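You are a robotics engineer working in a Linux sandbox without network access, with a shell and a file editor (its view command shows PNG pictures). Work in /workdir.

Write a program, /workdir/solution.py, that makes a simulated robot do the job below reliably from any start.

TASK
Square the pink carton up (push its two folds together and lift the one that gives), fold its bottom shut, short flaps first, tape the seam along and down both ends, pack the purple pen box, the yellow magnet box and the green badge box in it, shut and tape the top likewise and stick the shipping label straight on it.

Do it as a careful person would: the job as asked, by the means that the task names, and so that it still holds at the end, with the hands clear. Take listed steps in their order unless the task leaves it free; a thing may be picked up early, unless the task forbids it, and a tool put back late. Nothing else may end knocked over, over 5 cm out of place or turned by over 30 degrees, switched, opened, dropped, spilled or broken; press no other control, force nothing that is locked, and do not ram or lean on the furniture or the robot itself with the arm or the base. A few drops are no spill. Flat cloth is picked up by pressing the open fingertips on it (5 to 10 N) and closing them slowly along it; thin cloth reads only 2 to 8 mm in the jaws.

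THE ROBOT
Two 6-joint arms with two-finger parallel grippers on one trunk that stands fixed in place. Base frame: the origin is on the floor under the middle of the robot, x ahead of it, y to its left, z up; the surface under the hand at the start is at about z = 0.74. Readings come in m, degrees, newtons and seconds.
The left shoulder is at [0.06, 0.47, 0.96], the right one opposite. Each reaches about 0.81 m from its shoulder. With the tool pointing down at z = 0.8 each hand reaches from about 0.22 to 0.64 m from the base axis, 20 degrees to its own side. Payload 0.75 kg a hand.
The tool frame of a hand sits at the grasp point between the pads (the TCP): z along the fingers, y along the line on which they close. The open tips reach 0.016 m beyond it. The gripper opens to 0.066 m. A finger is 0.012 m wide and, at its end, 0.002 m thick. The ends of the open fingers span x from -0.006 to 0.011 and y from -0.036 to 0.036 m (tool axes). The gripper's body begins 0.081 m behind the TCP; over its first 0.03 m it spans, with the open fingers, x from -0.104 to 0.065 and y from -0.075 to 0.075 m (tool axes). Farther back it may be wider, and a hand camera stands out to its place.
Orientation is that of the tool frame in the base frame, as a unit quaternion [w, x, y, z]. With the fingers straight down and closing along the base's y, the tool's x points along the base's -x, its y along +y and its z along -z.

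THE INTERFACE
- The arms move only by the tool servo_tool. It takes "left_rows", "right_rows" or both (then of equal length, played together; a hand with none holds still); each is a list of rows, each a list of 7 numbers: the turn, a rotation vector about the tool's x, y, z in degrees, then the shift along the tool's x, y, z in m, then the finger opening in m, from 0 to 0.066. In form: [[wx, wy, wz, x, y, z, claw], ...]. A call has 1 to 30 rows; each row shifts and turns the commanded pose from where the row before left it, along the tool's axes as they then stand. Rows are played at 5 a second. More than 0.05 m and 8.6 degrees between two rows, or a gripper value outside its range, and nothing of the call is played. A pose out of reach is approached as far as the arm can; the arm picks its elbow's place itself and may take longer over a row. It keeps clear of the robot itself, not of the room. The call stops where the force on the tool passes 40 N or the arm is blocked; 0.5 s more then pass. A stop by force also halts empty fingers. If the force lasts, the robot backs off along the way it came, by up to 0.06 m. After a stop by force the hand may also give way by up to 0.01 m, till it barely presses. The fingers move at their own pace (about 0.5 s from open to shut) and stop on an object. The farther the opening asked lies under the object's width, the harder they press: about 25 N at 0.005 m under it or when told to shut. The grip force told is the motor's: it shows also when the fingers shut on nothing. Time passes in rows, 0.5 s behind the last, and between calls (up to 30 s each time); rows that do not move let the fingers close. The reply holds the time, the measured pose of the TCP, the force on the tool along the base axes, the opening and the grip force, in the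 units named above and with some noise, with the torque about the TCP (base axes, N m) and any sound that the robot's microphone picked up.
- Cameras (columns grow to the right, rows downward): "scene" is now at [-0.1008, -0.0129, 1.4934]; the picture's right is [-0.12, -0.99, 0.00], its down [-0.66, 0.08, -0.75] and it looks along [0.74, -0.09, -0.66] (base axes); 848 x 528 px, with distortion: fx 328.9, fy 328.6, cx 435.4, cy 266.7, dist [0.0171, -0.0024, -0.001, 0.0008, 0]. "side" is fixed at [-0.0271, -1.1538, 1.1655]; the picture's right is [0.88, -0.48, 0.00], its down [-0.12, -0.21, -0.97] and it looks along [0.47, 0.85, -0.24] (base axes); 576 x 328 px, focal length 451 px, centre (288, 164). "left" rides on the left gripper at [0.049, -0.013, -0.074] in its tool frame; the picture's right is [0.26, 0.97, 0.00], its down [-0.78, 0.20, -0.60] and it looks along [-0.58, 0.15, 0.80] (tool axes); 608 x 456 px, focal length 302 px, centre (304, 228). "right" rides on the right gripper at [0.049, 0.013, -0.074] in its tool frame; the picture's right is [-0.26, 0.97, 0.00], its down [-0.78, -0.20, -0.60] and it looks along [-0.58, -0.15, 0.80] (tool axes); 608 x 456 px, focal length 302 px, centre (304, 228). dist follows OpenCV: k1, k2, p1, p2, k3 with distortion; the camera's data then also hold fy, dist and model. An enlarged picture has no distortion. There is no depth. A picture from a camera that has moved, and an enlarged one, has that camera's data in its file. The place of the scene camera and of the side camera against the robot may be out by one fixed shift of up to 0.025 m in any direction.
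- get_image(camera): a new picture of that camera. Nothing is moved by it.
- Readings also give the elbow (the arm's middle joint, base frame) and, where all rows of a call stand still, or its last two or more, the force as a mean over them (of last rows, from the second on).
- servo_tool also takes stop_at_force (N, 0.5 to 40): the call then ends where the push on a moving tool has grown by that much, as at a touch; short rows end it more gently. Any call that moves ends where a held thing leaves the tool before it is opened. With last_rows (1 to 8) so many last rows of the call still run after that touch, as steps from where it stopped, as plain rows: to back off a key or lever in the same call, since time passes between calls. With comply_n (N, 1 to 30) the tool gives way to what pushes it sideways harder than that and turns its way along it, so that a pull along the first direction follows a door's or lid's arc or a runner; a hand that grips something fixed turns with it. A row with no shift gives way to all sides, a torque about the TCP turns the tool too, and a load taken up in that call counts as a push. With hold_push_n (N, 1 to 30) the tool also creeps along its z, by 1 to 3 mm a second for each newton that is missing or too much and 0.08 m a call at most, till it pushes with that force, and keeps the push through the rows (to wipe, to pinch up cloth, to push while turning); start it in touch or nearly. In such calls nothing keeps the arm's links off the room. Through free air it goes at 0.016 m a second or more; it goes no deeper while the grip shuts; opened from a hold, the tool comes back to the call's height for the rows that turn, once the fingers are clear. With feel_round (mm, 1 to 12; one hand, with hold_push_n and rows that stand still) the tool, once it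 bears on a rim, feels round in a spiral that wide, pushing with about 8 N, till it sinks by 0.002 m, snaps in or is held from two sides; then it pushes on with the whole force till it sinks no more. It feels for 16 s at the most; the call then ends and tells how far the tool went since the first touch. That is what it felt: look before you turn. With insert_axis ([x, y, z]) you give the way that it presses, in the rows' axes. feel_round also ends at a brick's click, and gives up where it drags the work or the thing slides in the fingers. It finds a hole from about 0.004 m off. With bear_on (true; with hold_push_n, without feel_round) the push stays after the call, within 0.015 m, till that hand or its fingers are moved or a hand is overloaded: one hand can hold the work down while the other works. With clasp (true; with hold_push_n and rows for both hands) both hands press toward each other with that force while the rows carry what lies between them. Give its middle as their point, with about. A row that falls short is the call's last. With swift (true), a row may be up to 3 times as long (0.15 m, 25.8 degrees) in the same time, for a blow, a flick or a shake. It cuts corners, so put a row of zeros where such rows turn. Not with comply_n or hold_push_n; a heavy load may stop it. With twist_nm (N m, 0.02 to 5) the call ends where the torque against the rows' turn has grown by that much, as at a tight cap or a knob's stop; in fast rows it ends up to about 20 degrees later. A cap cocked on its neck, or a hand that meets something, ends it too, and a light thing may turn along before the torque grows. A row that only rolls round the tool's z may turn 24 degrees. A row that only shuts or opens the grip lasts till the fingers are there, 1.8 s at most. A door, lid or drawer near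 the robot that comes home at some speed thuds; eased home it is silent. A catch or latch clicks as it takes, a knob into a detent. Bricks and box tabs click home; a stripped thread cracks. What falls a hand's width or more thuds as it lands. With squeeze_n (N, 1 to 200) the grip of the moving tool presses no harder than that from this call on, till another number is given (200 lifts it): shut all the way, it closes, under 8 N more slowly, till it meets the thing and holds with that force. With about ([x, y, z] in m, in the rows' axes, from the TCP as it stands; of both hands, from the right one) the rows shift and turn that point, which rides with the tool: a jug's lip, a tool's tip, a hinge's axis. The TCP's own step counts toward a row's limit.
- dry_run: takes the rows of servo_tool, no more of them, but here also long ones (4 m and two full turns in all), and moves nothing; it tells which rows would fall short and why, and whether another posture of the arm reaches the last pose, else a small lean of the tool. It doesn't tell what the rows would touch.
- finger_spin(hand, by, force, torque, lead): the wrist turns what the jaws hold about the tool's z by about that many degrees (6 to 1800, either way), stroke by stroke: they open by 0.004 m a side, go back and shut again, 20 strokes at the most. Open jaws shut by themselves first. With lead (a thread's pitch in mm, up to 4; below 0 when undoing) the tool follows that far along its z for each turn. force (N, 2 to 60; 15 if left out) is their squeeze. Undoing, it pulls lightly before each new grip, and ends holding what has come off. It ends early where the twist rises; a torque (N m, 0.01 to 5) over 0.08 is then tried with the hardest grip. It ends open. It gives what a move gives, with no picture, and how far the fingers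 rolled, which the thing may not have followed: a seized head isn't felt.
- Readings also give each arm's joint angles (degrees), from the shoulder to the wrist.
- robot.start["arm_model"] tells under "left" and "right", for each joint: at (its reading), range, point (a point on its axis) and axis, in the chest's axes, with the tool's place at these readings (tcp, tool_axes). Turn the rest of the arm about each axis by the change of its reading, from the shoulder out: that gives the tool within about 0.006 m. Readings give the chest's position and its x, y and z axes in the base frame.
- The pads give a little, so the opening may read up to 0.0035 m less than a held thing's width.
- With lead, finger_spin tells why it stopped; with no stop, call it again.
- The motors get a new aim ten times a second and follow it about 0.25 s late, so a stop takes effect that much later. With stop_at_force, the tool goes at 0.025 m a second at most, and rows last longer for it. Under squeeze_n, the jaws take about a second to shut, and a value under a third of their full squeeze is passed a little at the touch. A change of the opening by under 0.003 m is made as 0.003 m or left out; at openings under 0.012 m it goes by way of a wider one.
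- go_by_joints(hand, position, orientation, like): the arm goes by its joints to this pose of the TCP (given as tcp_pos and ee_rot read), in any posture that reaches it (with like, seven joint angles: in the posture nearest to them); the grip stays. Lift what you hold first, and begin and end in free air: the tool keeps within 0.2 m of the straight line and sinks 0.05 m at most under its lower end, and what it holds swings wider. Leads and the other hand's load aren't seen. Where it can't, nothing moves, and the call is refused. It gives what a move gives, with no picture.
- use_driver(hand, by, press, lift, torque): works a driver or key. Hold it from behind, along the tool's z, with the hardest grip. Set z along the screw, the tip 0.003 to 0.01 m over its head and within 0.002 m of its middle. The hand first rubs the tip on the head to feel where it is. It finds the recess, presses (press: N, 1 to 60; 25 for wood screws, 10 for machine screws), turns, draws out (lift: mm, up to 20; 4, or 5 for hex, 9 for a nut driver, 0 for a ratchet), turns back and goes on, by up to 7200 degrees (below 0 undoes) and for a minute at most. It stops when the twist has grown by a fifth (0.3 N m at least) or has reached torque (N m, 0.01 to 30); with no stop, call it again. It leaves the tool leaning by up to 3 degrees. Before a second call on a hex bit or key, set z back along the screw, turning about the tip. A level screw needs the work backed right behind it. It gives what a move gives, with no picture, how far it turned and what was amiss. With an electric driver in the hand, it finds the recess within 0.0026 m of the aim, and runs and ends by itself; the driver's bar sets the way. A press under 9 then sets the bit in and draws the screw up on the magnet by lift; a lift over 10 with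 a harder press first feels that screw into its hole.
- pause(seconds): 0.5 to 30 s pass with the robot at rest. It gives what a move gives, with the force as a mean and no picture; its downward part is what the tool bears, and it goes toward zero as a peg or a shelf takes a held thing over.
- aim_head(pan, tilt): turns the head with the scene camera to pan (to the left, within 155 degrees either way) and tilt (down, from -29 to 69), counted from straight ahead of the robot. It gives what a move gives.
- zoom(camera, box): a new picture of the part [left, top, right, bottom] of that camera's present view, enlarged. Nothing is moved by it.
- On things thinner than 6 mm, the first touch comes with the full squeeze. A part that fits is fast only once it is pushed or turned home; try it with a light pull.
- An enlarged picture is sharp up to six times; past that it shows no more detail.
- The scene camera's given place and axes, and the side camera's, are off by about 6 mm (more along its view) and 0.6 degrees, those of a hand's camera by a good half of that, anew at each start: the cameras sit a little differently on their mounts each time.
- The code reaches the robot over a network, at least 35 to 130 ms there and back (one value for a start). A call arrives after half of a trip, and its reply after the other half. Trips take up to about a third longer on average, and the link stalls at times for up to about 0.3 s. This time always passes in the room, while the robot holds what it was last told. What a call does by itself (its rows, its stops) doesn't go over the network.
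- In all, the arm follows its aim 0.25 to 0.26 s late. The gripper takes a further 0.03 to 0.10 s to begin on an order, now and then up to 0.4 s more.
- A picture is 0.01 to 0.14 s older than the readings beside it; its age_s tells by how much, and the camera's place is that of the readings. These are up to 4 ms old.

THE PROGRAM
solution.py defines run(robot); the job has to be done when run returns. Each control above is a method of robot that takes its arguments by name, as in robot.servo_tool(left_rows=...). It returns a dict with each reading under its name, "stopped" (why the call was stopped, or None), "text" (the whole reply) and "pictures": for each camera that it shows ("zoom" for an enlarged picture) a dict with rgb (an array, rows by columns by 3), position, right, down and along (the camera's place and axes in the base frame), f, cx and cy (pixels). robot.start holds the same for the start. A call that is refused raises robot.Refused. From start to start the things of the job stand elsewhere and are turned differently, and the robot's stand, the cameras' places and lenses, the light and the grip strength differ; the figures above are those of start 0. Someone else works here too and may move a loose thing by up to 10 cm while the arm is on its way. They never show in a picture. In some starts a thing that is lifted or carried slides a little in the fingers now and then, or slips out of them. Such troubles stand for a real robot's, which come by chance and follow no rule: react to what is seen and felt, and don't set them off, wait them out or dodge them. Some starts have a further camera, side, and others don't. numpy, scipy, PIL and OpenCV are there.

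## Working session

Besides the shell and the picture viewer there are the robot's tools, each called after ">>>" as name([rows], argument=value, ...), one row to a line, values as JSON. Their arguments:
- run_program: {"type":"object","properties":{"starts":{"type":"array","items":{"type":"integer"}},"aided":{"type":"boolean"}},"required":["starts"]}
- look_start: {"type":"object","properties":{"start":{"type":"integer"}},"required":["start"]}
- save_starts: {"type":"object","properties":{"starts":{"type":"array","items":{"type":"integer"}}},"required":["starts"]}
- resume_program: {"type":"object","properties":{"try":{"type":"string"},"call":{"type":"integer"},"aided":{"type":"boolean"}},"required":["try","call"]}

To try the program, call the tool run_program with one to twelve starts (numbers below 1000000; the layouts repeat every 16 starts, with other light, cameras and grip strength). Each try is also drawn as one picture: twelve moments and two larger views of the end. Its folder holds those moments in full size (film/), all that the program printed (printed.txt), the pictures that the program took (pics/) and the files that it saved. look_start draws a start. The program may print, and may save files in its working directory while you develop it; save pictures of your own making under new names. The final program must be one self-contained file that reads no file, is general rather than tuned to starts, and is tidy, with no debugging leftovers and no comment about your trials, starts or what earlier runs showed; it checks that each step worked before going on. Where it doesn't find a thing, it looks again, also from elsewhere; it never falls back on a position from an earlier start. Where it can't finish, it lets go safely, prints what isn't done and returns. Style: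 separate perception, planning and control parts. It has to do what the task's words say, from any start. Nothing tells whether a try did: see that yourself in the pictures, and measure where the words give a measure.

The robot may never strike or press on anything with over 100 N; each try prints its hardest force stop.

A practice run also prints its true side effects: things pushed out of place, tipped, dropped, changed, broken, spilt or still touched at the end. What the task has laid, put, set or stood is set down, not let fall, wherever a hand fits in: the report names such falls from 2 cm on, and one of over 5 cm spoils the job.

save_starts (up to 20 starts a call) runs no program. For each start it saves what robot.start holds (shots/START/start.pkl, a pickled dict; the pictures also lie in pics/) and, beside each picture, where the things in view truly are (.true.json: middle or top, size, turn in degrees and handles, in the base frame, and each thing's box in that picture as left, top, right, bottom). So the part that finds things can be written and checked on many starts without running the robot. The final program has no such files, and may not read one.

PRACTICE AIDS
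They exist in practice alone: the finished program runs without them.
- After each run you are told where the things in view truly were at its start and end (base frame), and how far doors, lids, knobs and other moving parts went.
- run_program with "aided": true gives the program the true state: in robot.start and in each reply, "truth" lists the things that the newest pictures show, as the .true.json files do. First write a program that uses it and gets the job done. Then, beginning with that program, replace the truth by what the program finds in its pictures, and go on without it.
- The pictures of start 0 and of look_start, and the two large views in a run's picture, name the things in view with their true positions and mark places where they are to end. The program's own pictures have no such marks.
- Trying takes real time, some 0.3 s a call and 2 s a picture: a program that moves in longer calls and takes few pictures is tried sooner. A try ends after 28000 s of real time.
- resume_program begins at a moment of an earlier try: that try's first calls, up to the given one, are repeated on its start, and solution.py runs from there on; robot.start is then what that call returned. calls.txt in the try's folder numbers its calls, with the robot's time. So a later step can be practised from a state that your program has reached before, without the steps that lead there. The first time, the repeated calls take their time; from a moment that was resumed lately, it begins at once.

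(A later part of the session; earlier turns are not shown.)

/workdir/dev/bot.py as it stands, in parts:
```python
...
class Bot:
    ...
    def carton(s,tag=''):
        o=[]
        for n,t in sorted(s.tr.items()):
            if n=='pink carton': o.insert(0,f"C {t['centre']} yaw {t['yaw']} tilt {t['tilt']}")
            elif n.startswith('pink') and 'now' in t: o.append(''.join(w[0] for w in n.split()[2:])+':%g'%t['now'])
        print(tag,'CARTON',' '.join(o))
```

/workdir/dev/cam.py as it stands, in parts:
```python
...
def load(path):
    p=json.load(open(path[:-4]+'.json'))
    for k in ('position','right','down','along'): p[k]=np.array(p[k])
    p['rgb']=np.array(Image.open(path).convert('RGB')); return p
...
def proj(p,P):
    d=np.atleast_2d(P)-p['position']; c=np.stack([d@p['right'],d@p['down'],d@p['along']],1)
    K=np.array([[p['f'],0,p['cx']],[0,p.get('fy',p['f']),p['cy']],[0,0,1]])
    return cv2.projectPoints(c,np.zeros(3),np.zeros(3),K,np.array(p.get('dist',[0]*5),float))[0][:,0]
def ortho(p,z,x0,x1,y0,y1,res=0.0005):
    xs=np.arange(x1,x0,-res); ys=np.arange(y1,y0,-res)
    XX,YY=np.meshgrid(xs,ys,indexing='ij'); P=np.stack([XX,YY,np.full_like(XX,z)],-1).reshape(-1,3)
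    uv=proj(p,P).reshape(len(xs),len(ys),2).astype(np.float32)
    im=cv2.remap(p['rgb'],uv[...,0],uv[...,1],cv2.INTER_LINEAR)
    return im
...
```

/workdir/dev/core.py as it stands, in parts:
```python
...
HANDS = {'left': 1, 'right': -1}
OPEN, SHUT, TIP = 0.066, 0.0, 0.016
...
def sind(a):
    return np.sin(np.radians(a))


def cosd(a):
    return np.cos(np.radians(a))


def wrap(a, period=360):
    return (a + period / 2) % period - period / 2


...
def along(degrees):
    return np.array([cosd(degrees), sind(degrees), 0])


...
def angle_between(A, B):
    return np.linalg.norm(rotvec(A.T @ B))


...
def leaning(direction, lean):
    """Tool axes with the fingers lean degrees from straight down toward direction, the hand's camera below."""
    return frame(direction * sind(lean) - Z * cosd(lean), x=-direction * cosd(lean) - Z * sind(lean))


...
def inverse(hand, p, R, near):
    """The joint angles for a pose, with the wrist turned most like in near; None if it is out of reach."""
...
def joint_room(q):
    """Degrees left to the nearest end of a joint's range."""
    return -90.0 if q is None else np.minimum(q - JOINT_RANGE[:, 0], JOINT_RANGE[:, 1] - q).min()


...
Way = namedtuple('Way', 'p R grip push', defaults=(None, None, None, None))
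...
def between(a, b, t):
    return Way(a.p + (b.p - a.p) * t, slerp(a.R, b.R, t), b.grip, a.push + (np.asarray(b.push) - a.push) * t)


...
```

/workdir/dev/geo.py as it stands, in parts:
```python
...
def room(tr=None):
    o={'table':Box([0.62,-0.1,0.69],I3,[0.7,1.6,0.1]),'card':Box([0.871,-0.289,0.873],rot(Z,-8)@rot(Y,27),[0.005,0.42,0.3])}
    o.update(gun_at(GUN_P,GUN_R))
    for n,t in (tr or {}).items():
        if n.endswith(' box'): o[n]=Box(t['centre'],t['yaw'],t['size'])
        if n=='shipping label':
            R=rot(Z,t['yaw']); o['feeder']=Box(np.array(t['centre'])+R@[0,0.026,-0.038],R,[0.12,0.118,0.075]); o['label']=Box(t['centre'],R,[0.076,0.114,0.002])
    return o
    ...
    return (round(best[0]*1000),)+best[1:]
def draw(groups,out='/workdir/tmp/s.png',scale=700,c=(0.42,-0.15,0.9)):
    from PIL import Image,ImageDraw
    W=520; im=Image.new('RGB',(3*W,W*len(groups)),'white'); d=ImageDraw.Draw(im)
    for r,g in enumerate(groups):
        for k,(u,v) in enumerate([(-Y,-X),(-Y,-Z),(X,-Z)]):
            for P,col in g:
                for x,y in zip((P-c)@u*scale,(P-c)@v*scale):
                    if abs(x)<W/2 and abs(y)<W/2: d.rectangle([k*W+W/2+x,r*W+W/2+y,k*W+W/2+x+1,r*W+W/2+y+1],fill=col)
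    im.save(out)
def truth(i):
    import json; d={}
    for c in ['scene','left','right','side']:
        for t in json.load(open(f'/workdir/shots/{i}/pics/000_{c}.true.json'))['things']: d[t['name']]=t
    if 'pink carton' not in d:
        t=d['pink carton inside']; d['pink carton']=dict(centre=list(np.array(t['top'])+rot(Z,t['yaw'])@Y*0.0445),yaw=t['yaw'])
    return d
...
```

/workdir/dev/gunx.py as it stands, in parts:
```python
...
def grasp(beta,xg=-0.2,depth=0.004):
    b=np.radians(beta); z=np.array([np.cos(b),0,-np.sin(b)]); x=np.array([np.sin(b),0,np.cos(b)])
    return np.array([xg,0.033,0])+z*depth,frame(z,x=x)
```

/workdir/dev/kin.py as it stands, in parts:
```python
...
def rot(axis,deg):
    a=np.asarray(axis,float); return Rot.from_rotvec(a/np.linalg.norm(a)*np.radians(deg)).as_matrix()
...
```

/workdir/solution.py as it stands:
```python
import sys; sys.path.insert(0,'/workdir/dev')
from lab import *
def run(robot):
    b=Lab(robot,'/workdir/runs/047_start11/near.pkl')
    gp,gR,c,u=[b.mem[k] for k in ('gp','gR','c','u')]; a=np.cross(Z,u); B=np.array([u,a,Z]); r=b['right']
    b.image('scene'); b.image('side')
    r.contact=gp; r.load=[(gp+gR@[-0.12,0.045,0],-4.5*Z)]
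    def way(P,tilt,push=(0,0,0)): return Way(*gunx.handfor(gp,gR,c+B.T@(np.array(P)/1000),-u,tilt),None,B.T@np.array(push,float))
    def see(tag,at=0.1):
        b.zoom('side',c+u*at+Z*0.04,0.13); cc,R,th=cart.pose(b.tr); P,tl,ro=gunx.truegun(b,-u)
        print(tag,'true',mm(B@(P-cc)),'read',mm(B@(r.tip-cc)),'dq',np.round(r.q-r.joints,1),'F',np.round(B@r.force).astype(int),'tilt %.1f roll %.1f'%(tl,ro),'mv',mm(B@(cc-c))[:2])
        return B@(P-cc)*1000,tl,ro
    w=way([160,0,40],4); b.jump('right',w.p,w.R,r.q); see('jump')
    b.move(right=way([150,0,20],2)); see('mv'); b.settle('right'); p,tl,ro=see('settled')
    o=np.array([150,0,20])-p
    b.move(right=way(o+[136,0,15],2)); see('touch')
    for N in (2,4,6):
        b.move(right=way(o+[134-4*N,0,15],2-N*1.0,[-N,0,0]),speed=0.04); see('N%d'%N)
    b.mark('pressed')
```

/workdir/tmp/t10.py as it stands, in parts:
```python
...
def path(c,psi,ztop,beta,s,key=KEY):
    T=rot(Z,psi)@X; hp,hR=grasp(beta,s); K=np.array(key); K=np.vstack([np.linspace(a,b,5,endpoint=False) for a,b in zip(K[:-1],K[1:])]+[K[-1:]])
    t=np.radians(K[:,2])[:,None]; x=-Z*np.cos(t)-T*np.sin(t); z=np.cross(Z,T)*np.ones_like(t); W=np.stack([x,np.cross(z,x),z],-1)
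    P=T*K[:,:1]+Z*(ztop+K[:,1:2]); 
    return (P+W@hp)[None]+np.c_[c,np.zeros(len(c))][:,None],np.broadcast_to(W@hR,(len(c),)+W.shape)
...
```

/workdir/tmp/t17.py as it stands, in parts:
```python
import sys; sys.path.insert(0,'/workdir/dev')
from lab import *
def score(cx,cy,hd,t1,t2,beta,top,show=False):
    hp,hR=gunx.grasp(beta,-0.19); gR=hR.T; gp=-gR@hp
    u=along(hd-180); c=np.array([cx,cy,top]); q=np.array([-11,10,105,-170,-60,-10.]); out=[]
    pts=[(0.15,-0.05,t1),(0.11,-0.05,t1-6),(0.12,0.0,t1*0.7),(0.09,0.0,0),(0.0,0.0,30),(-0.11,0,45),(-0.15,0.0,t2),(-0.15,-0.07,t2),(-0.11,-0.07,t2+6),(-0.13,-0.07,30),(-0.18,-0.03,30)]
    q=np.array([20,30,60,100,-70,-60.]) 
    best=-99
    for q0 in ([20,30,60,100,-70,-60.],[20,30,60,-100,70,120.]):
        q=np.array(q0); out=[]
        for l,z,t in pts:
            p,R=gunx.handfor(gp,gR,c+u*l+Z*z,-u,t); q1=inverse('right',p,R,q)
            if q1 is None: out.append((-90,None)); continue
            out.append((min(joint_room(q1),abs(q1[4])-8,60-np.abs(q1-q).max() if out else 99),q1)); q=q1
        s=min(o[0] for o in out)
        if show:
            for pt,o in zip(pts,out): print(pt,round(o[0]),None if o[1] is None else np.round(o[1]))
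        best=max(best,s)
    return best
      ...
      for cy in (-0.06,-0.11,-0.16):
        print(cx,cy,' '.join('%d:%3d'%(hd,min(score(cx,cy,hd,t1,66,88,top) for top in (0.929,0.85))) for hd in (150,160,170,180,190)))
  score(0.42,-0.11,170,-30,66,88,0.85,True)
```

```bash
cd /workdir; sed -i 's/,60-np.abs(q1-q).max() if out else 99//; s/for q0 in (\[20,30,60,100,-70,-60.\],/for q0 in (/; s/120.\]):/120.],):/; s/(150,160,170,180,190)/(140,150,160,170,180)/' tmp/t17.py; python3 tmp/t17.py | head -21
```

```text
t1 -15
0.39 -0.06 140: 21 150: 18 160: 23 170: 16 180:-90
0.39 -0.11 140: 21 150: 20 160: 24 170: 15 180:  5
0.39 -0.16 140: 20 150: 22 160: 16 170:  4 180: -6
0.42 -0.06 140: 19 150: 18 160: 21 170:  8 180:-90
0.42 -0.11 140: 19 150: 21 160: 23 170: 13 180:-90
0.42 -0.16 140: 20 150: 24 160: 16 170:  5 180:-90
t1 -30
0.39 -0.06 140: 21 150: 18 160: 17 170:  2 180:-90
0.39 -0.11 140: 21 150: 20 160: 19 170:  6 180:-90
0.39 -0.16 140: 20 150: 22 160: 16 170:  4 180:-90
0.42 -0.06 140: 19 150: 18 160: 10 170:-90 180:-90
0.42 -0.11 140: 19 150: 21 160: 13 170:-90 180:-90
0.42 -0.16 140: 20 150: 24 160: 14 170:-90 180:-90
t1 -40
0.39 -0.06 140: 21 150: 18 160: 10 170:-90 180:-90
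0.39 -0.11 140: 21 150: 20 160: 12 170:-90 180:-90
0.39 -0.16 140: 20 150: 22 160: 13 170: -2 180:-90
0.42 -0.06 140: 19 150: 16 160:  1 170:-90 180:-90
0.42 -0.11 140: 19 150: 17 160:  4 170:-90 180:-90
0.42 -0.16 140: 20 150: 17 160:  5 170:-90 180:-90
```

```bash
cd /workdir; cat > tmp/t18.py <<'E'
import sys; sys.path.insert(0,'/workdir/dev')
from geo import *
from cam import *
import cv2
ims=[]
for i in range(16):
    t=truth(i); f=lambda n:('%4d %4d %4d'%(t[n]['centre'][0]*1000,t[n]['centre'][1]*1000,t[n]['yaw']) if n in t else '   ?         ')
    print('%2d'%i,'|'.join(f(n) for n in ('pink carton','purple pen box','yellow magnet box','green badge box','shipping label')),[n for n in t if not n.startswith('pink') and not n.endswith('box') and 'label' not in n])
    p=load(f'shots/{i}/pics/000_scene.png'); im=ortho(p,0.74,0.15,0.95,-0.75,0.65,0.0035); cv2.putText(im,str(i),(5,20),0,0.7,(255,0,0),2)
    for x in (0.3,0.5,0.7):
        for y in (-0.6,-0.4,-0.2,0,0.2,0.4): cv2.circle(im,(int((0.65-y)/0.0035),int((0.95-x)/0.0035)),2,(255,0,0),-1)
    ims.append(im)
Image.fromarray(np.vstack([np.hstack(ims[k:k+4]) for k in range(0,16,4)])).save('tmp/s.png')
E
python3 tmp/t18.py
```

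```text
 0  484 -111  -94| 449  227  104| 347  117  147| 484   87 -165| 653  113 -112 []
 1  478 -124  -86| 491  112   60| 359   86  -30| 531  241  -95| 600  120  -90 []
 2  447 -128  -69| 521  229  178| 361  128   84| 489  113  -65| 627  129  -97 []
 3  503 -128  -87| 416  164 -177| 366   46  -11| 477   62  -46| 653   85 -119 []
 4  410 -113  -78| 503  227 -177| 338   79  107| 449   88 -108| 609   97  -92 []
 5  401 -122  -82| 436  176  -10| 483   81  -35| 449  291   64| 629   96  -72 []
 6  434 -126  -59| 445  174   -1| 475  267   -1| 362   57  -71| 613  137  -75 []
 7  409 -148  -80| 479  257  -38| 356   43 -151| 513   72   86| 626  142  -78 ['teal tape gun']
 8  447 -131  -60| 394  109 -106| 588  238  145| 549  103  163| 643   91  -87 []
 9  470 -130 -101| 525  250   92| 370   90   -6| 396  209  -87| 618   85 -115 []
10  475 -116  -93| 463  152   -2| 415   81   -1| 445  248  -98| 624  174 -111 ['teal tape gun']
11  461  -84  -97| 489  245 -160| 353  112  101| 497  152  174| 648  115 -118 []
12  475  -61  -91| 539  237 -154| 369  138  -79| 468  104 -173| 707  169  -59 []
13  470  -55  -90| 456  250   31| 355  136    7| 515  128  -87| 600  170  -90 []
14  505 -141  -89| 379  194 -136| 391   42  -74| 498  210 -166| 623  123 -118 []
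15  470 -105  -90| 453  189   16| 379   60   91| 477   59    7| 600  120  -90 []
```

View /workdir/tmp/s.png

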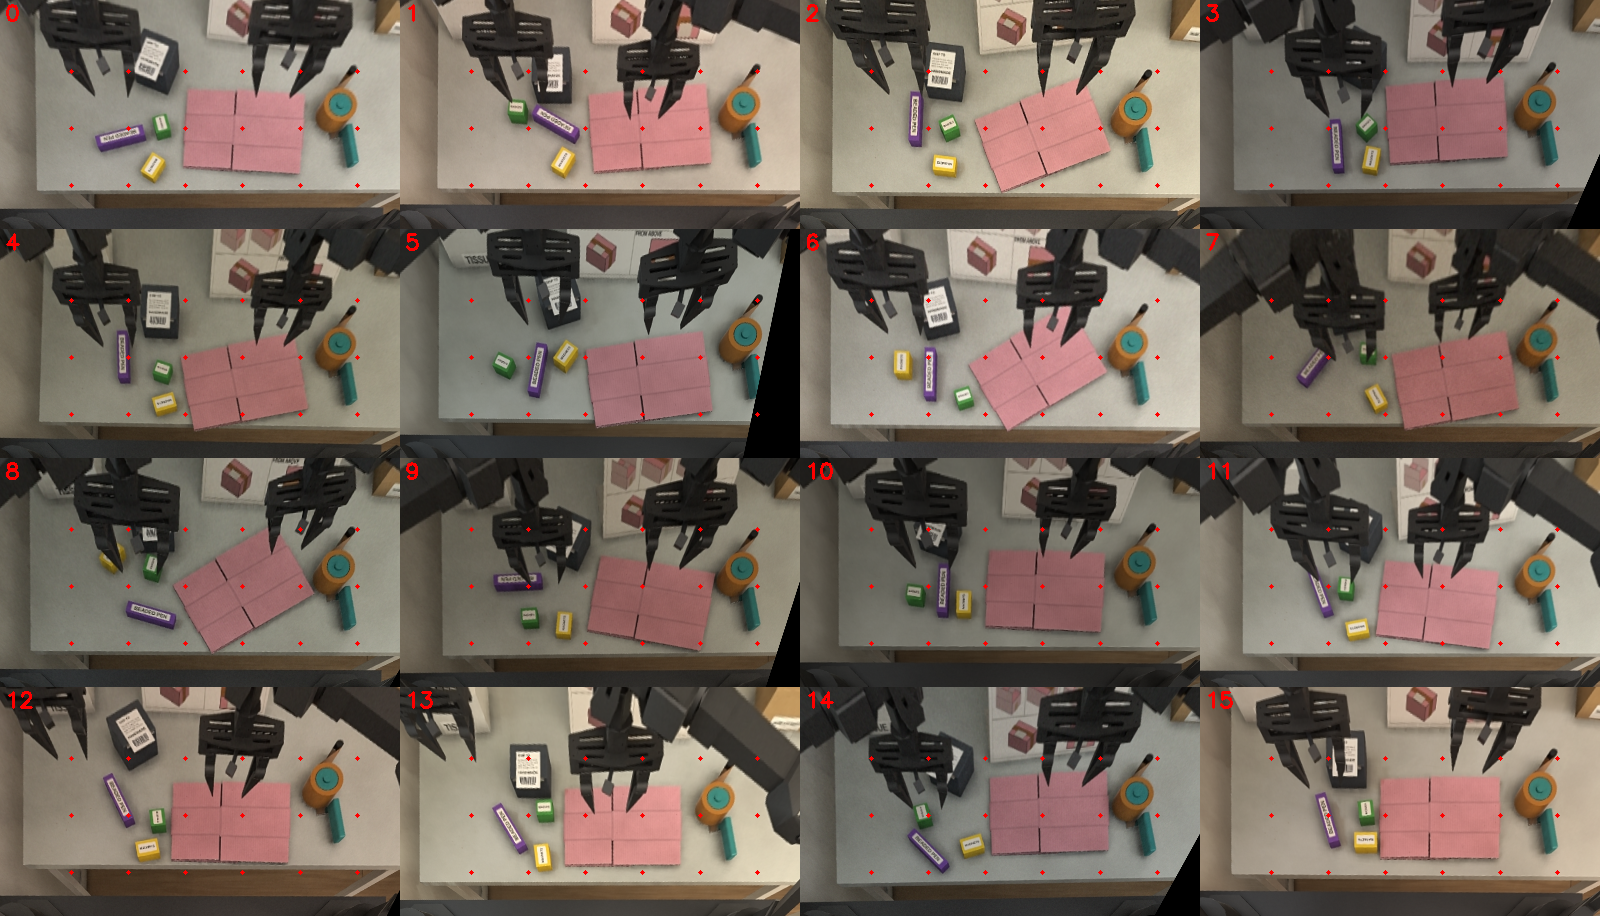

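```bash
cd /workdir; cat > tmp/t19.py <<'E'
import sys; sys.path.insert(0,'/workdir/dev')
from geo import *
from cam import *
import cv2, itertools, pickle
from scipy.optimize import least_squares
np.set_printoptions(precision=3,suppress=True)
def fix(p,x):
    q=dict(p); R=Rot.from_rotvec(x[3:]).as_matrix(); q['position']=p['position']+x[:3]
    for k in ('right','down','along'): q[k]=R@p[k]
    return q
def truecam(i):
    p=load(f'shots/{i}/pics/000_scene.png'); T=json.load(open(f'shots/{i}/pics/000_scene.true.json'))['things']
    S=[]
    for t in T:
        if 'box' in t and t['name'].endswith('box'):
            S.append((np.array(t['centre'])+np.array(list(itertools.product((-.5,.5),repeat=3)))*t['size']@rot(Z,t['yaw']).T,t['box']))
    def res(x):
        q=fix(p,x); r=[]
        for P,b in S:
            uv=proj(q,P); r+=list(np.r_[uv.min(0)-.5,uv.max(0)+.5]-b)
        return np.r_[r,x[:3]/0.02,x[3:]/0.008]
    r=least_squares(res,np.zeros(6),loss='soft_l1'); return fix(p,r.x),r.x
if __name__=='__main__':
  for i in range(16):
    q,x=truecam(i); im=ortho(q,0.74,0.2,0.36,-0.6,0.7,0.002).astype(float)
    out=[]
    for y in (0.36,-0.44):
        col=im[:,int((0.7-y)/0.002)-3:int((0.7-y)/0.002)+3].mean(1).sum(1); g=-np.diff(col); k=np.argmax(g>0.4*g.max()); out.append(0.36-0.002*(k+1))
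    d=pickle.load(open(f'shots/{i}/start.pkl','rb'))
    print(i,np.round(x[:3]*1000),np.round(np.degrees(x[3:]),1),'edge',np.array(out),list(d['pictures']),q['position'],d['head pan, tilt'],round(q['f']),q['rgb'].shape)
E
python3 tmp/t19.py
```

```text
0 [-12.   4.  11.] [-0.1  0.   0. ] edge [0.278 0.282] ['scene', 'right', 'left', 'side'] [-0.112 -0.009  1.504] [-6.9, 41.6] 329 (528, 848, 3)
1 [-14.   9.   9.] [ 0.   0.1 -0. ] edge [0.282 0.276] ['scene', 'right', 'left', 'side'] [-0.139 -0.02   1.476] [-19.4, 56.9] 347 (528, 848, 3)
2 [ -4. -11.  13.] [-0.2  0.1  0.1] edge [0.28  0.276] ['scene', 'right', 'left', 'side'] [-0.125 -0.023  1.48 ] [-8.0, 57.1] 437 (528, 848, 3)
3 [-16.  -2.  11.] [ 0.   0.1 -0.3] edge [0.278 0.28 ] ['scene', 'right', 'left', 'side'] [-0.13   0.01   1.486] [7.2, 52.3] 417 (528, 848, 3)
4 [-8. -0. 32.] [-0.  -0.   0.5] edge [0.282 0.274] ['scene', 'right', 'left', 'side'] [-0.116 -0.012  1.514] [-7.0, 47.9] 376 (528, 848, 3)
5 [-13.   8.   6.] [ 0.  -0.1  0.2] edge [0.278 0.274] ['scene', 'right', 'left', 'side'] [-0.135  0.033  1.474] [16.4, 56.0] 426 (528, 848, 3)
6 [  3. -18.  16.] [-0.3 -0.1  0.1] edge [0.28  0.276] ['scene', 'right', 'left', 'side'] [-0.125 -0.043  1.479] [-17.9, 60.0] 336 (528, 848, 3)
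7 [-8.  9. 28.] [ 0.  -0.   0.1] edge [0.278 0.328] ['scene', 'right', 'left', 'side'] [-0.108  0.007  1.522] [-1.3, 41.2] 322 (528, 848, 3)
8 [-0. -8.  7.] [-0.   0.  -0.2] edge [0.28  0.274] ['scene', 'right', 'left', 'side'] [-0.109  0.003  1.487] [6.2, 49.0] 366 (528, 848, 3)
9 [-2. 13. 29.] [ 0.1  0.  -0.1] edge [0.276 0.282] ['scene', 'right', 'left', 'side'] [-0.121  0.035  1.5  ] [14.2, 54.5] 379 (528, 848, 3)
10 [-24.   5.  20.] [-0.  -0.  -0.1] edge [0.282 0.276] ['scene', 'right', 'left', 'side'] [-0.14   0.009  1.492] [2.6, 54.2] 332 (528, 848, 3)
11 [-8.  9. 35.] [ 0.  -0.   0.2] edge [0.278 0.28 ] ['scene', 'right', 'left', 'side'] [-0.116  0.     1.516] [-4.8, 48.8] 421 (528, 848, 3)
12 [-7.  6. 13.] [-0.1  0.   0.2] edge [0.328 0.33 ] ['scene', 'right', 'left', 'side'] [-0.123  0.012  1.485] [4.3, 53.9] 399 (528, 848, 3)
13 [ -6. -15.  25.] [-0.  -0.1 -0.1] edge [0.278 0.278] ['scene', 'right', 'left', 'side'] [-0.112 -0.037  1.512] [-12.4, 45.1] 340 (528, 848, 3)
14 [-2. -4. 17.] [ 0.  -0.1 -0.4] edge [0.276 0.286] ['scene', 'right', 'left', 'side'] [-0.105  0.005  1.505] [4.9, 44.2] 438 (528, 848, 3)
15 [-19.  -9.   8.] [-0.2  0.   0.2] edge [0.276 0.276] ['scene', 'right', 'left', 'side'] [-0.141 -0.017  1.474] [-5.8, 57.4] 369 (528, 848, 3)
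```

```bash
cd /workdir
cat runs/010_start11/solution.py; cat runs/010_start11/printed.txt | head -40; cat runs/026_start11/printed.txt | head -40
```

```text
import sys; sys.path.insert(0,'/workdir/dev')
from bot import *
from geo import *
def run(robot):
    b=Bot(robot)
    b.call('aim_head',pan=-12,tilt=48); b.image('scene'); b.image('side')
    c=np.array([0.461,-0.084,0.74]); u=rot(Z,-97)@X; a=np.cross(Z,u)
    LF=c-u*0.122; H0=c+u*0.12; RF=H0+u*0.172
    RL=frame(lean(u,25),x=-u); RR=frame(lean(-u,10),x=-u)
    pl=LF-u*0.018-RL[:,2]*0.016; pr=RF+u*0.02-RR[:,2]*0.016
    b.jump('left',pl+Z*0.08,RL); b.jump('right',pr+Z*0.08,RR)
    b.move((pl+Z*0.028,None),(pr+Z*0.025,None))
    b.touch('left',-Z*0.04,5); b.touch('right',-Z*0.04,5)
    b.move((b.cmd['left'][0]-Z*0.001,None),(b.cmd['right'][0]+Z*0.002,None))
    b.shift('left',u*0.018); b.show('l in')
    b.shift('right',-u*0.012)
    for i in range(6):
        b.shift('right',-u*0.005,hold=2); b.show('push',['right'])
        if b.force('right')@u>8: break
    b.zoom('scene',c+u*0.08,0.2); b.carton()
    b.mark('pushed')
    p0=b.cmd['right'][0]; l0=b.cmd['left'][0]
    for th in [10,20,30,45,60,75,90]:
        t=np.radians(th); d=(np.cos(t)-1)*u*0.17+Z*np.sin(t)*0.17*(1-th/90*0.15); s=u*0.07*min(1,th/60)**2
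        b.move((l0+s,frame(lean(u,25+22*min(1,th/60)**2),x=-u)),(p0+d+s,None),v=0.05,hold=2); b.show('th %d'%th,['right'])
        if th in (20,45,90): b.zoom('scene',c+u*0.08+Z*0.05,0.22); b.carton()
    b.zoom('side',c+u*0.08+Z*0.05,0.2)
    b.mark('square')
    b.shift('right',u*0.06,v=0.04); b.zoom('scene',c+u*0.08+Z*0.05,0.22); b.carton()
    b.call('pause',seconds=10); b.image('scene'); b.carton()
l in      L p [0.474 0.049 0.762] err [2 2 2] F [-3.1  2.8  1.3] gap 66.1 q [ 38  55  62  26  54 -73] 
l in      R p [ 0.421 -0.396  0.759] err [-2  0 -1] F [0.7 1.5 0.2] gap 66.1 q [  6  27 118  17  35  89] 
push      R p [ 0.422 -0.383  0.76 ] err [-3 -4  0] F [-2.7 -1.   0.8] gap 66.1 q [  8  27 117  17  35  92] 
push      R p [ 0.424 -0.38   0.761] err [-2 -6  0] F [-2.6 -2.   0.6] gap 66.1 q [  9  27 117  17  35  93] 
push      R p [ 0.424 -0.378  0.76 ] err [-2 -9 -1] F [-3.2 -3.1  1.2] gap 65.8 q [  9  27 117  16  35  93] 
push      R p [ 0.426 -0.375  0.76 ] err [ -1 -11   0] F [-3.4 -4.6  0.9] gap 65.8 q [ 10  28 116  16  35  94] 
push      R p [ 0.426 -0.373  0.76 ] err [ -2 -14   0] F [-3.6 -5.4  0. ] gap 66.1 q [ 10  28 116  16  35  95] 
push      R p [ 0.426 -0.37   0.76 ] err [ -2 -16   0] F [-3.8 -7.1  2.8] gap 65.8 q [ 10  28 116  16  35  96] 
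 CARTON C [0.471, -0.07, 0.742] yaw -99.0 tilt 0 bbf:0 btf:0 bw:178 fbf:0 ftf:-0 lbf:0 ltf:0 lw:2 rbf:-0
MARK pushed call 18 t 19.7
th 10     R p [ 0.423 -0.368  0.781] err [ -6 -15  -9] F [-0.2 -4.9 -2. ] gap 66.1 q [ 11  25 116  14  40  98] 
th 20     R p [ 0.425 -0.369  0.807] err [ -4 -17  -9] F [-1.  -6.9 -1.9] gap 66.1 q [ 11  21 114  13  44 100] 
 CARTON C [0.472, -0.073, 0.756] yaw -99.0 tilt 6 bbf:0 btf:0 bw:178 fbf:-0 ftf:0.2 lbf:0 ltf:0 lw:2 rbf:-0
th 30     R p [ 0.426 -0.369  0.83 ] err [ -3 -20 -11] F [-0.9 -8.6 -0.8] gap 66.1 q [ 11  18 114  12  48 102] 
th 45     R p [ 0.429 -0.371  0.861] err [ -1 -27 -10] F [ -1.1 -13.2   0.8] gap 66.1 q [ 11  15 111  10  53 104] 
 CARTON C [0.479, -0.084, 0.774] yaw -100.0 tilt 14 bbf:0 btf:0 bw:178 fbf:-0 ftf:0.2 lbf:0 ltf:0 lw:2 rbf:-0
th 60     R p [ 0.432 -0.364  0.888] err [  2 -24  -4] F [-1.1 -9.2  5.9] gap 66.1 q [ 12  12 109  10  57 106] 
th 75     R p [ 0.444 -0.317  0.917] err [  9 -18  13] F [ -3.5 -10.1  18.3] gap 66.1 q [ 18  12 103   9  60 112] 
th 90     R p [ 0.445 -0.268  0.907] err [  4 -13   2] F [-1.  -5.4  3.1] gap 66.1 q [ 24  17  98   9  61 118] 
 CARTON C [0.467, -0.138, 0.748] yaw -99.0 tilt 3 bbf:0 btf:0 bw:85.8 fbf:1.1 lbf:0 ltf:0 lw:94.3 rbf:-0 rtf:0.1 rw:94.3
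MARK square call 29 t 32.0
 CARTON C [0.46, -0.146, 0.747] yaw -98.0 tilt 1 bbf:0 bw:100.4 fbf:1.1 ftf:0.2 lbf:0 ltf:0 lw:79.6 rbf:-0 rtf:0.1 rw:79.6
 CARTON C [0.459, -0.148, 0.747] yaw -98.0 tilt 1 bbf:0 bw:100.5 fbf:1.1 ftf:0.2 lbf:0 ltf:0 lw:79.5 rbf:-0 rtf:0.1 rw:79.5
rolled    L p [ 0.483 -0.005  0.761] err [20 17  1] F [0.  5.8 2.5] gap 65.8 q [ 37  61  60  57  47 -94] 
rolled    R p [ 0.438 -0.271  0.914] err [-1 -9 -3] F [-3.4 -5.1  0.6] gap 66.1 q [ 36  30  79 -18  90 138] 
 CARTON C [0.464, -0.14, 0.746] yaw -99.0 tilt 2 bbf:0 btf:0 bw:86.4 fbf:1.1 ftf:0.2 lbf:0 ltf:0 lw:93.6 rbf:-0 rtf:0.1 rw:93.6
press     R p [ 0.438 -0.271  0.914] err [-1 -9  2] F [-3.5 -5.   5.3] gap 66.1 q [ 36  30  79 -18  90 138] 
press     R p [ 0.439 -0.271  0.914] err [ 0 -9  7] F [-4.2 -5.  11.9] gap 66.1 q [ 36  30  79 -18  90 138] 
left off  L p [0.491 0.14  0.951] err [ 1 -5 -9] F [ 0.4  0.9 -1.4] gap 66.1 q [ 22  32  77  49  68 -92] 
left off  R p [ 0.44  -0.267  0.908] err [ 1 -4  1] F [ 0.6 -1.3  3.2] gap 66.1 q [ 36  31  79 -18  89 138] 
 CARTON C [0.464, -0.137, 0.742] yaw -99.0 tilt 0 bbf:0.1 btf:0 bw:86.2 fbf:1 ftf:0.1 lbf:0 ltf:0 lw:93.8 rbf:-0 rtf:0.1 rw:93.8
MARK pressed call 37 t 41.1
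th100     R p [ 0.444 -0.237  0.902] err [ 0 -5 -2] F [-2.9 -3.4  1.8] gap 65.8 q [ 39  35  72 -17  92 140] 
th110     R p [ 0.448 -0.209  0.893] err [-1 -5 -3] F [-3.2 -3.9  0.9] gap 66.1 q [ 41  41  64 -16  96 141] 
 CARTON C [0.465, -0.129, 0.742] yaw -100.0 tilt 0 bbf:0.1 btf:0 bw:68 fbf:1 ftf:0.1 lbf:0 ltf:0 lw:112 rbf:-0 rtf:0.1 rw:112
th120     R p [ 0.454 -0.181  0.881] err [ 1 -5 -2] F [-3.8 -4.2  0.4] gap 66.1 q [ 43  47  54 -16  99 142] 
th130     R p [ 0.457 -0.156  0.862] err [ 1 -4 -4] F [-4.4 -4.4  0.3] gap 66.1 q [ 44  54  45 -16 102 142] 
 CARTON C [0.468, -0.111, 0.742] yaw -102.0 tilt 0 bbf:0.1 btf:0 bw:52.2 fbf:1 ftf:0.1 lbf:0 ltf:0 lw:127.8 rbf:-0 rtf:0.1 rw:127.8
th142     R p [ 0.467 -0.14   0.84 ] err [  6 -14   0] F [-5.3 -9.2  5.4] gap 66.1 q [ 45  63  32 -16 107 143] 
 CARTON C [0.466, -0.093, 0.742] yaw -104.0 tilt 0 bbf:-0.1 btf:-3.3 bw:45 fbf:1 ftf:0.1 lbf:2.2 lw:135 rbf:-0 rtf:0.1 rw:135
MARK over call 45 t 50.1
free      L p [0.492 0.141 0.955] err [ 2 -5 -5] F [ 1.2 -0.1 -1.4] gap 66.1 q [ 22  31  77  49  68 -92] 
free      R p [ 0.424 -0.368  0.993] err [ 3  3 -8] F [3.2 0.8 0.9] gap 66.1 q [ 26  14  89 -20  93 126] 
 CARTON C [0.466, -0.092, 0.742] yaw -104.0 tilt 0 bbf:-0.1 btf:-1.2 bw:99.3 lbf:1.3 ltf:1.3 lw:80.7 rbf:-0 rtf:0.1 rw:80.7
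MARK free call 48 t 56.9
```

```bash
cd /workdir
cat > dev/plan.py <<'E'
from core import *

# ------------------------------------------------------- the things' shapes

TABLE = 0.74
LENGTH, WIDTH, HEIGHT, FLAP, CARD = 0.24, 0.17, 0.101, 0.085, 0.004
SHORT_HINGE, LONG_HINGE = 0.0465, 0.0515     # from the carton's middle, along its tube
LID = LONG_HINGE + CARD / 2                  # the outside of the shut long flaps
ON_FLAPS, UPRIGHT = TABLE + FLAP + LONG_HINGE, TABLE + LID    # height of the carton's middle
ROLLER = 0.012


class Place(namedtuple('Place', 'middle yaw')):
    """An upright frame: u along the thing, a across it to the left."""

    @property
    def u(self):
        return along(self.yaw)

    @property
    def a(self):
        return along(self.yaw + 90)

    def at(self, u=0.0, a=0.0, z=0.0):
        return self.middle + self.u * u + self.a * a + Z * z

    def toward(self, other, t):
        return Place(self.middle + (other.middle - self.middle) * t, self.yaw + wrap(other.yaw - self.yaw) * t)


# ---------------------------------------------------------------- planning

def tips(point, R, grip=None, push=(0, 0, 0)):
    """The way that puts the fingertips at point."""
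    return Way(point - R @ Z * TIP, R, grip, np.array(push, float))


def best_posture(hand, ways):
    """The joints to begin with that leave most room along the ways, and that room in degrees."""
    poses = [ways[0]]
    for way in ways[1:]:
        steps = 1 + int(max(np.linalg.norm(way.p - poses[-1].p) / 0.03, angle_between(way.R, poses[-1].R) / 10))
        poses += [between(poses[-1], way, (i + 1) / steps) for i in range(steps)]
    first = inverse(hand, ways[0].p, ways[0].R, np.array([0, 0, 90, 0, 60, 0]))
    if first is None:
        return None, -90.0
    results = []
    for start in (first, np.r_[first[:3], wrap(first[3] + 180), -first[4], wrap(first[5] + 180)]):
        q, room = start, 90.0
        for pose in poses:
            after = inverse(hand, pose.p, pose.R, q)
            room = min(room, joint_room(after))
            if after is None:
                break
            room, q = min(room, 45 - np.abs(after - q).max(), abs(after[4]) - 4), after
        results.append((start, room))
    return max(results, key=lambda result: min(result[1], 15) + (result[0][4] > 0))


def flap_point(carton, inward, angle, radius, off=0.0):
    """A point off the outside of the upper flap that shuts toward inward, and the way to push it."""
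    long = abs(inward @ carton.a) > 0.5
    hinge = carton.at(z=LONG_HINGE if long else SHORT_HINGE) - inward * ((WIDTH if long else LENGTH) + CARD) / 2
    normal = inward * cosd(angle) - Z * sind(angle)
    return hinge + (Z * cosd(angle) + inward * sind(angle)) * radius - normal * off, normal


def plan_pinch(carton, hand, flare, above=0.0, grip=None):
    """A hand on the edge of the long flap of its side, with the flap turned outward by flare."""
    s = HANDS[hand]
    point, _ = flap_point(carton, -s * carton.a, -flare, FLAP - 0.018)
    R = rot(carton.u, -s * flare) @ leaning(carton.u, 32 if s > 0 else -5)
    return tips(point - s * carton.u * 0.045 + Z * above, R, grip)


def plan_short_flap(carton, hand):
    """From outside the short flap at the hand's end to well past shut."""
    inward = HANDS[hand] * carton.u
    ways = []
    for angle, radius, lean, off, force in ((0, 0.06, 62, 0.04, 0), (15, 0.06, 62, 0.008, 1), (50, 0.055, 50, 0.007, 3),
                                            (90, 0.047, 32, 0.005, 4), (120, 0.045, 20, 0.005, 5), (148, 0.045, 12, 0.005, 6)):
        point, normal = flap_point(carton, inward, angle, radius, off)
        ways.append(tips(point, leaning(inward, lean), 0.04, normal * force))
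    return ways


def plan_short_hold(carton):
    """The left hand keeps the near short flap down."""
    R = leaning(carton.u, 45)
    point, normal = flap_point(carton, carton.u, 98, 0.035, 0.004)
    return [tips(point + Z * 0.05, R, 0.03), tips(point, R, 0.03, normal * 6)]


def plan_right_flap(carton):
    """The right hand shuts the long flap of its side."""
    ways = []
    for angle, radius, lean, off, force in ((-25, 0.062, 72, 0.035, 0), (0, 0.062, 72, 0.007, 1), (30, 0.062, 65, 0.007, 3),
                                            (55, 0.058, 55, 0.006, 4), (90, 0.05, 42, 0.005, 9)):
        point, normal = flap_point(carton, carton.a, angle, radius, off)
        ways.append(tips(point + carton.u * 0.03, leaning(carton.a, lean), 0.05, normal * force))
    return ways


def plan_left_flap(carton):
    """The left hand's outer finger shuts the other long flap, and the hand ends astride the seam."""
    R = leaning(carton.u, 42)
    ways = []
    for angle, radius, off, force in ((-25, 0.13, 0.025, 0), (-25, 0.065, 0.025, 0), (0, 0.065, 0.003, 1), (30, 0.062, 0.004, 3),
                                      (60, 0.058, 0.005, 5), (90, 0.053, 0.005, 14)):
        point, normal = flap_point(carton, -carton.a, angle, radius, off)
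        ways.append(tips(point - carton.u * 0.07 - carton.a * OPEN / 2, R, OPEN, normal * force))
    return ways


def plan_side_hold(carton):
    """The left hand keeps the carton in place, beside the tape's track."""
    R = leaning(along(carton.yaw - 55), 48)
    point = carton.at(0, 0.064, LID + 0.003)
    return [tips(point + Z * 0.04, R, SHUT), tips(point, R, SHUT, -Z * 15)]


def plan_clasp(middle, turn, u, hand, gap, tilt, force=0.0):
    """A hand on an end wall of the carton; turn is how far it has been rolled about u."""
    inward = HANDS[hand] * u
    R = rot(np.cross(Z, inward), tilt) @ rot(u, turn) @ leaning(inward, 90)
    return tips(middle - inward * (LENGTH / 2 + CARD + gap), R, 0.05, inward * force)


def gun_way(hold, roller, travel, tilt, push=(0, 0, 0)):
    """The way that puts the gun's roller at a point, its handle leaning by tilt toward the way of travel."""
    offset, axes = hold
    x, z = -Z * cosd(tilt) - travel * sind(tilt), np.cross(Z, travel)
    R = np.column_stack([x, np.cross(z, x), z]) @ axes.T
    return Way(roller - R @ offset, R, SHUT, np.array(push, float))
E
cat > tmp/t20.py <<'E'
import sys; sys.path.insert(0,'/workdir/dev')
from lab import *
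from plan import *
hp,hR=gunx.grasp(88,-0.19); hold=(-hR.T@hp,hR.T)
def lists(x,y,yaw,top):
    C=Place(np.array([x,y,UPRIGHT if top else ON_FLAPS]),yaw); u=C.u; L={}
    for h in HANDS:
        L['pin'+h[0]]=(h,[plan_pinch(C,h,5,0.06),plan_pinch(C,h,0),plan_pinch(C,h,48),plan_pinch(C,h,20,0.05)])
        L['sh'+h[0]]=(h,plan_short_flap(C,h))
    L['hold']=('left',plan_short_hold(C)+plan_left_flap(C)+plan_side_hold(C)); L['rf']=('right',plan_right_flap(C))
    L['tape']=('right',[gun_way(hold,C.at(l,0,LID+z),-u,t) for l,z,t in [(0.16,0.03,-25),(0.15,-0.05,-30),(0.11,-0.05,-36),(0.12,0.0,-20),(0.09,0.0,0),(0.0,0.0,30),(-0.11,0,45),(-0.15,0.0,58),(-0.15,-0.06,58),(-0.11,-0.06,60),(-0.13,-0.06,30),(-0.18,-0.03,30)]])
    for h in HANDS:
        hi=np.array([x,y,0.94])
        if top: L['cl'+h[0]]=(h,[plan_clasp(hi,180,u,h,0,0),plan_clasp(hi,90,u,h,0,0),plan_clasp(hi,0,u,h,0,0),plan_clasp(C.at(z=0.012),0,u,h,0,20),plan_clasp(C.at(z=0.012),0,u,h,0.03,20)])
        else: L['cl'+h[0]]=(h,[plan_clasp(C.middle,180,u,h,0.03,12),plan_clasp(C.middle,180,u,h,0,12),plan_clasp(hi,180,u,h,0,0),plan_clasp(hi,90,u,h,0,0),plan_clasp(hi,0,u,h,0,0)])
    if top: L['pack']=('left',[tips(C.at(l,a,-0.03+z),rot(u,r)@leaning(u,p)) for l,a,r,p,z in ((-0.03,0,0,0,0.18),(-0.03,-0.035,-20,0,0),(0.035,0.03,15,15,0),(-0.04,0.03,15,0,0))])
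    return L
if __name__=='__main__':
  for top in (0,1):
    print('top',top)
    for yaw in (-40,-50,-60):
      for x,y in ((0.385,-0.01),(0.385,-0.06),(0.385,-0.11),(0.42,-0.06),(0.42,-0.11)):
        L=lists(x,y,yaw,top); r={k:best_posture(*v) for k,v in L.items()}
        print(yaw,x,y,' '.join('%s%3d%s'%(k,v[1],'' if v[0] is None else '+' if v[0][4]>0 else '-') for k,v in r.items()))
E
python3 tmp/t20.py
```

```text
top 0
-40 0.385 -0.01 pinl 28+ shl 20+ pinr 10+ shr-90 hold  3+ rf-27- tape 19- cll  7+ clr-90
-40 0.385 -0.06 pinl 28+ shl 23+ pinr 15+ shr-90 hold 11+ rf-31+ tape 21- cll 12+ clr-90
-40 0.385 -0.11 pinl 28+ shl 26+ pinr 17+ shr-90 hold 16+ rf -1+ tape 22- cll 18+ clr-90
-40 0.42 -0.06 pinl 29+ shl 19+ pinr 16+ shr-90 hold 12+ rf -9+ tape 20- cll 11+ clr-90
-40 0.42 -0.11 pinl 24+ shl 23+ pinr 16+ shr-90 hold 18+ rf  7+ tape 22- cll 16+ clr-90
-50 0.385 -0.01 pinl 30+ shl -1+ pinr 10+ shr  6+ hold  3+ rf 12+ tape 16- cll  0+ clr -3-
-50 0.385 -0.06 pinl 30+ shl  8+ pinr  9+ shr 15+ hold 10+ rf  7+ tape 20- cll  2+ clr -7-
-50 0.385 -0.11 pinl 27+ shl 11+ pinr 11+ shr 12+ hold 14+ rf -9+ tape 22- cll  6+ clr-11-
-50 0.42 -0.06 pinl 31+ shl -9+ pinr  8+ shr-90 hold 11+ rf  0+ tape 20- cll  0+ clr-90
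-50 0.42 -0.11 pinl 15+ shl  1+ pinr 12+ shr-90 hold-90+ rf-34+ tape 21- cll  4+ clr-13-
-60 0.385 -0.01 pinl 32+ shl-10+ pinr  5+ shr 31+ hold  6+ rf 25+ tape-90- cll -2- clr  5-
-60 0.385 -0.06 pinl 26+ shl-22- pinr 10+ shr 28+ hold  8+ rf 20+ tape 14- cll -3- clr  1-
-60 0.385 -0.11 pinl 13+ shl  0- pinr 16+ shr 24+ hold-90+ rf 16+ tape 22- cll -4+ clr -2-
-60 0.42 -0.06 pinl 10+ shl-25+ pinr 14+ shr 24+ hold-90+ rf 17+ tape 13- cll -1- clr  0-
-60 0.42 -0.11 pinl-90 shl-17- pinr 12+ shr 20+ hold-90+ rf 12+ tape 21- cll -3- clr -4-
top 1
-40 0.385 -0.01 pinl 21+ shl  8+ pinr-38+ shr-90 hold-28+ rf  0- tape 19- cll  0+ clr-90 pack 12+
-40 0.385 -0.06 pinl 22+ shl 13+ pinr-32+ shr-90 hold-17+ rf-42+ tape 26- cll  6+ clr-90 pack-90
-40 0.385 -0.11 pinl 24+ shl 18+ pinr-12+ shr-90 hold  0+ rf  2- tape 32- cll 14+ clr-90- pack-90
-40 0.42 -0.06 pinl 25+ shl  9+ pinr-19+ shr-90 hold-13+ rf-35+ tape 27- cll  6+ clr-90 pack-90
-40 0.42 -0.11 pinl 26+ shl 16+ pinr -5+ shr-90 hold  5+ rf  4- tape 31- cll 13+ clr-90 pack-90
-50 0.385 -0.01 pinl 25+ shl-38+ pinr-31+ shr 10+ hold-33+ rf  7- tape  7- cll -4+ clr -3- pack 13+
-50 0.385 -0.06 pinl 26+ shl-16+ pinr  5+ shr 14+ hold-20+ rf  3- tape 18- cll  0+ clr -7- pack-90
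-50 0.385 -0.11 pinl 27+ shl  2+ pinr -8+ shr 17+ hold  1+ rf  1- tape 25- cll  3+ clr-11- pack-90
-50 0.42 -0.06 pinl 26+ shl-24+ pinr  3+ shr -5+ hold-15+ rf-21+ tape 18- cll -1+ clr-90- pack-90
-50 0.42 -0.11 pinl 21+ shl -7+ pinr-58+ shr  6+ hold  3+ rf -2- tape 25- cll  2+ clr-13- pack-90
-60 0.385 -0.01 pinl 26+ shl-31- pinr-91+ shr 25+ hold -3+ rf 15+ tape-90- cll -1- clr  5- pack 14+
-60 0.385 -0.06 pinl 21+ shl  0- pinr-82+ shr 27+ hold-37+ rf 14- tape  5- cll -3- clr  1- pack-90
-60 0.385 -0.11 pinl 15+ shl -2- pinr-65+ shr 28+ hold-90+ rf 11- tape 16- cll -4+ clr -2- pack-90
-60 0.42 -0.06 pinl 13+ shl-35+ pinr-65+ shr 20+ hold -2+ rf 12- tape  5- cll  0- clr  0- pack-90
-60 0.42 -0.11 pinl -1+ shl -7- pinr-34+ shr 22+ hold-90+ rf  8- tape 16- cll -2- clr -4- pack-90
```

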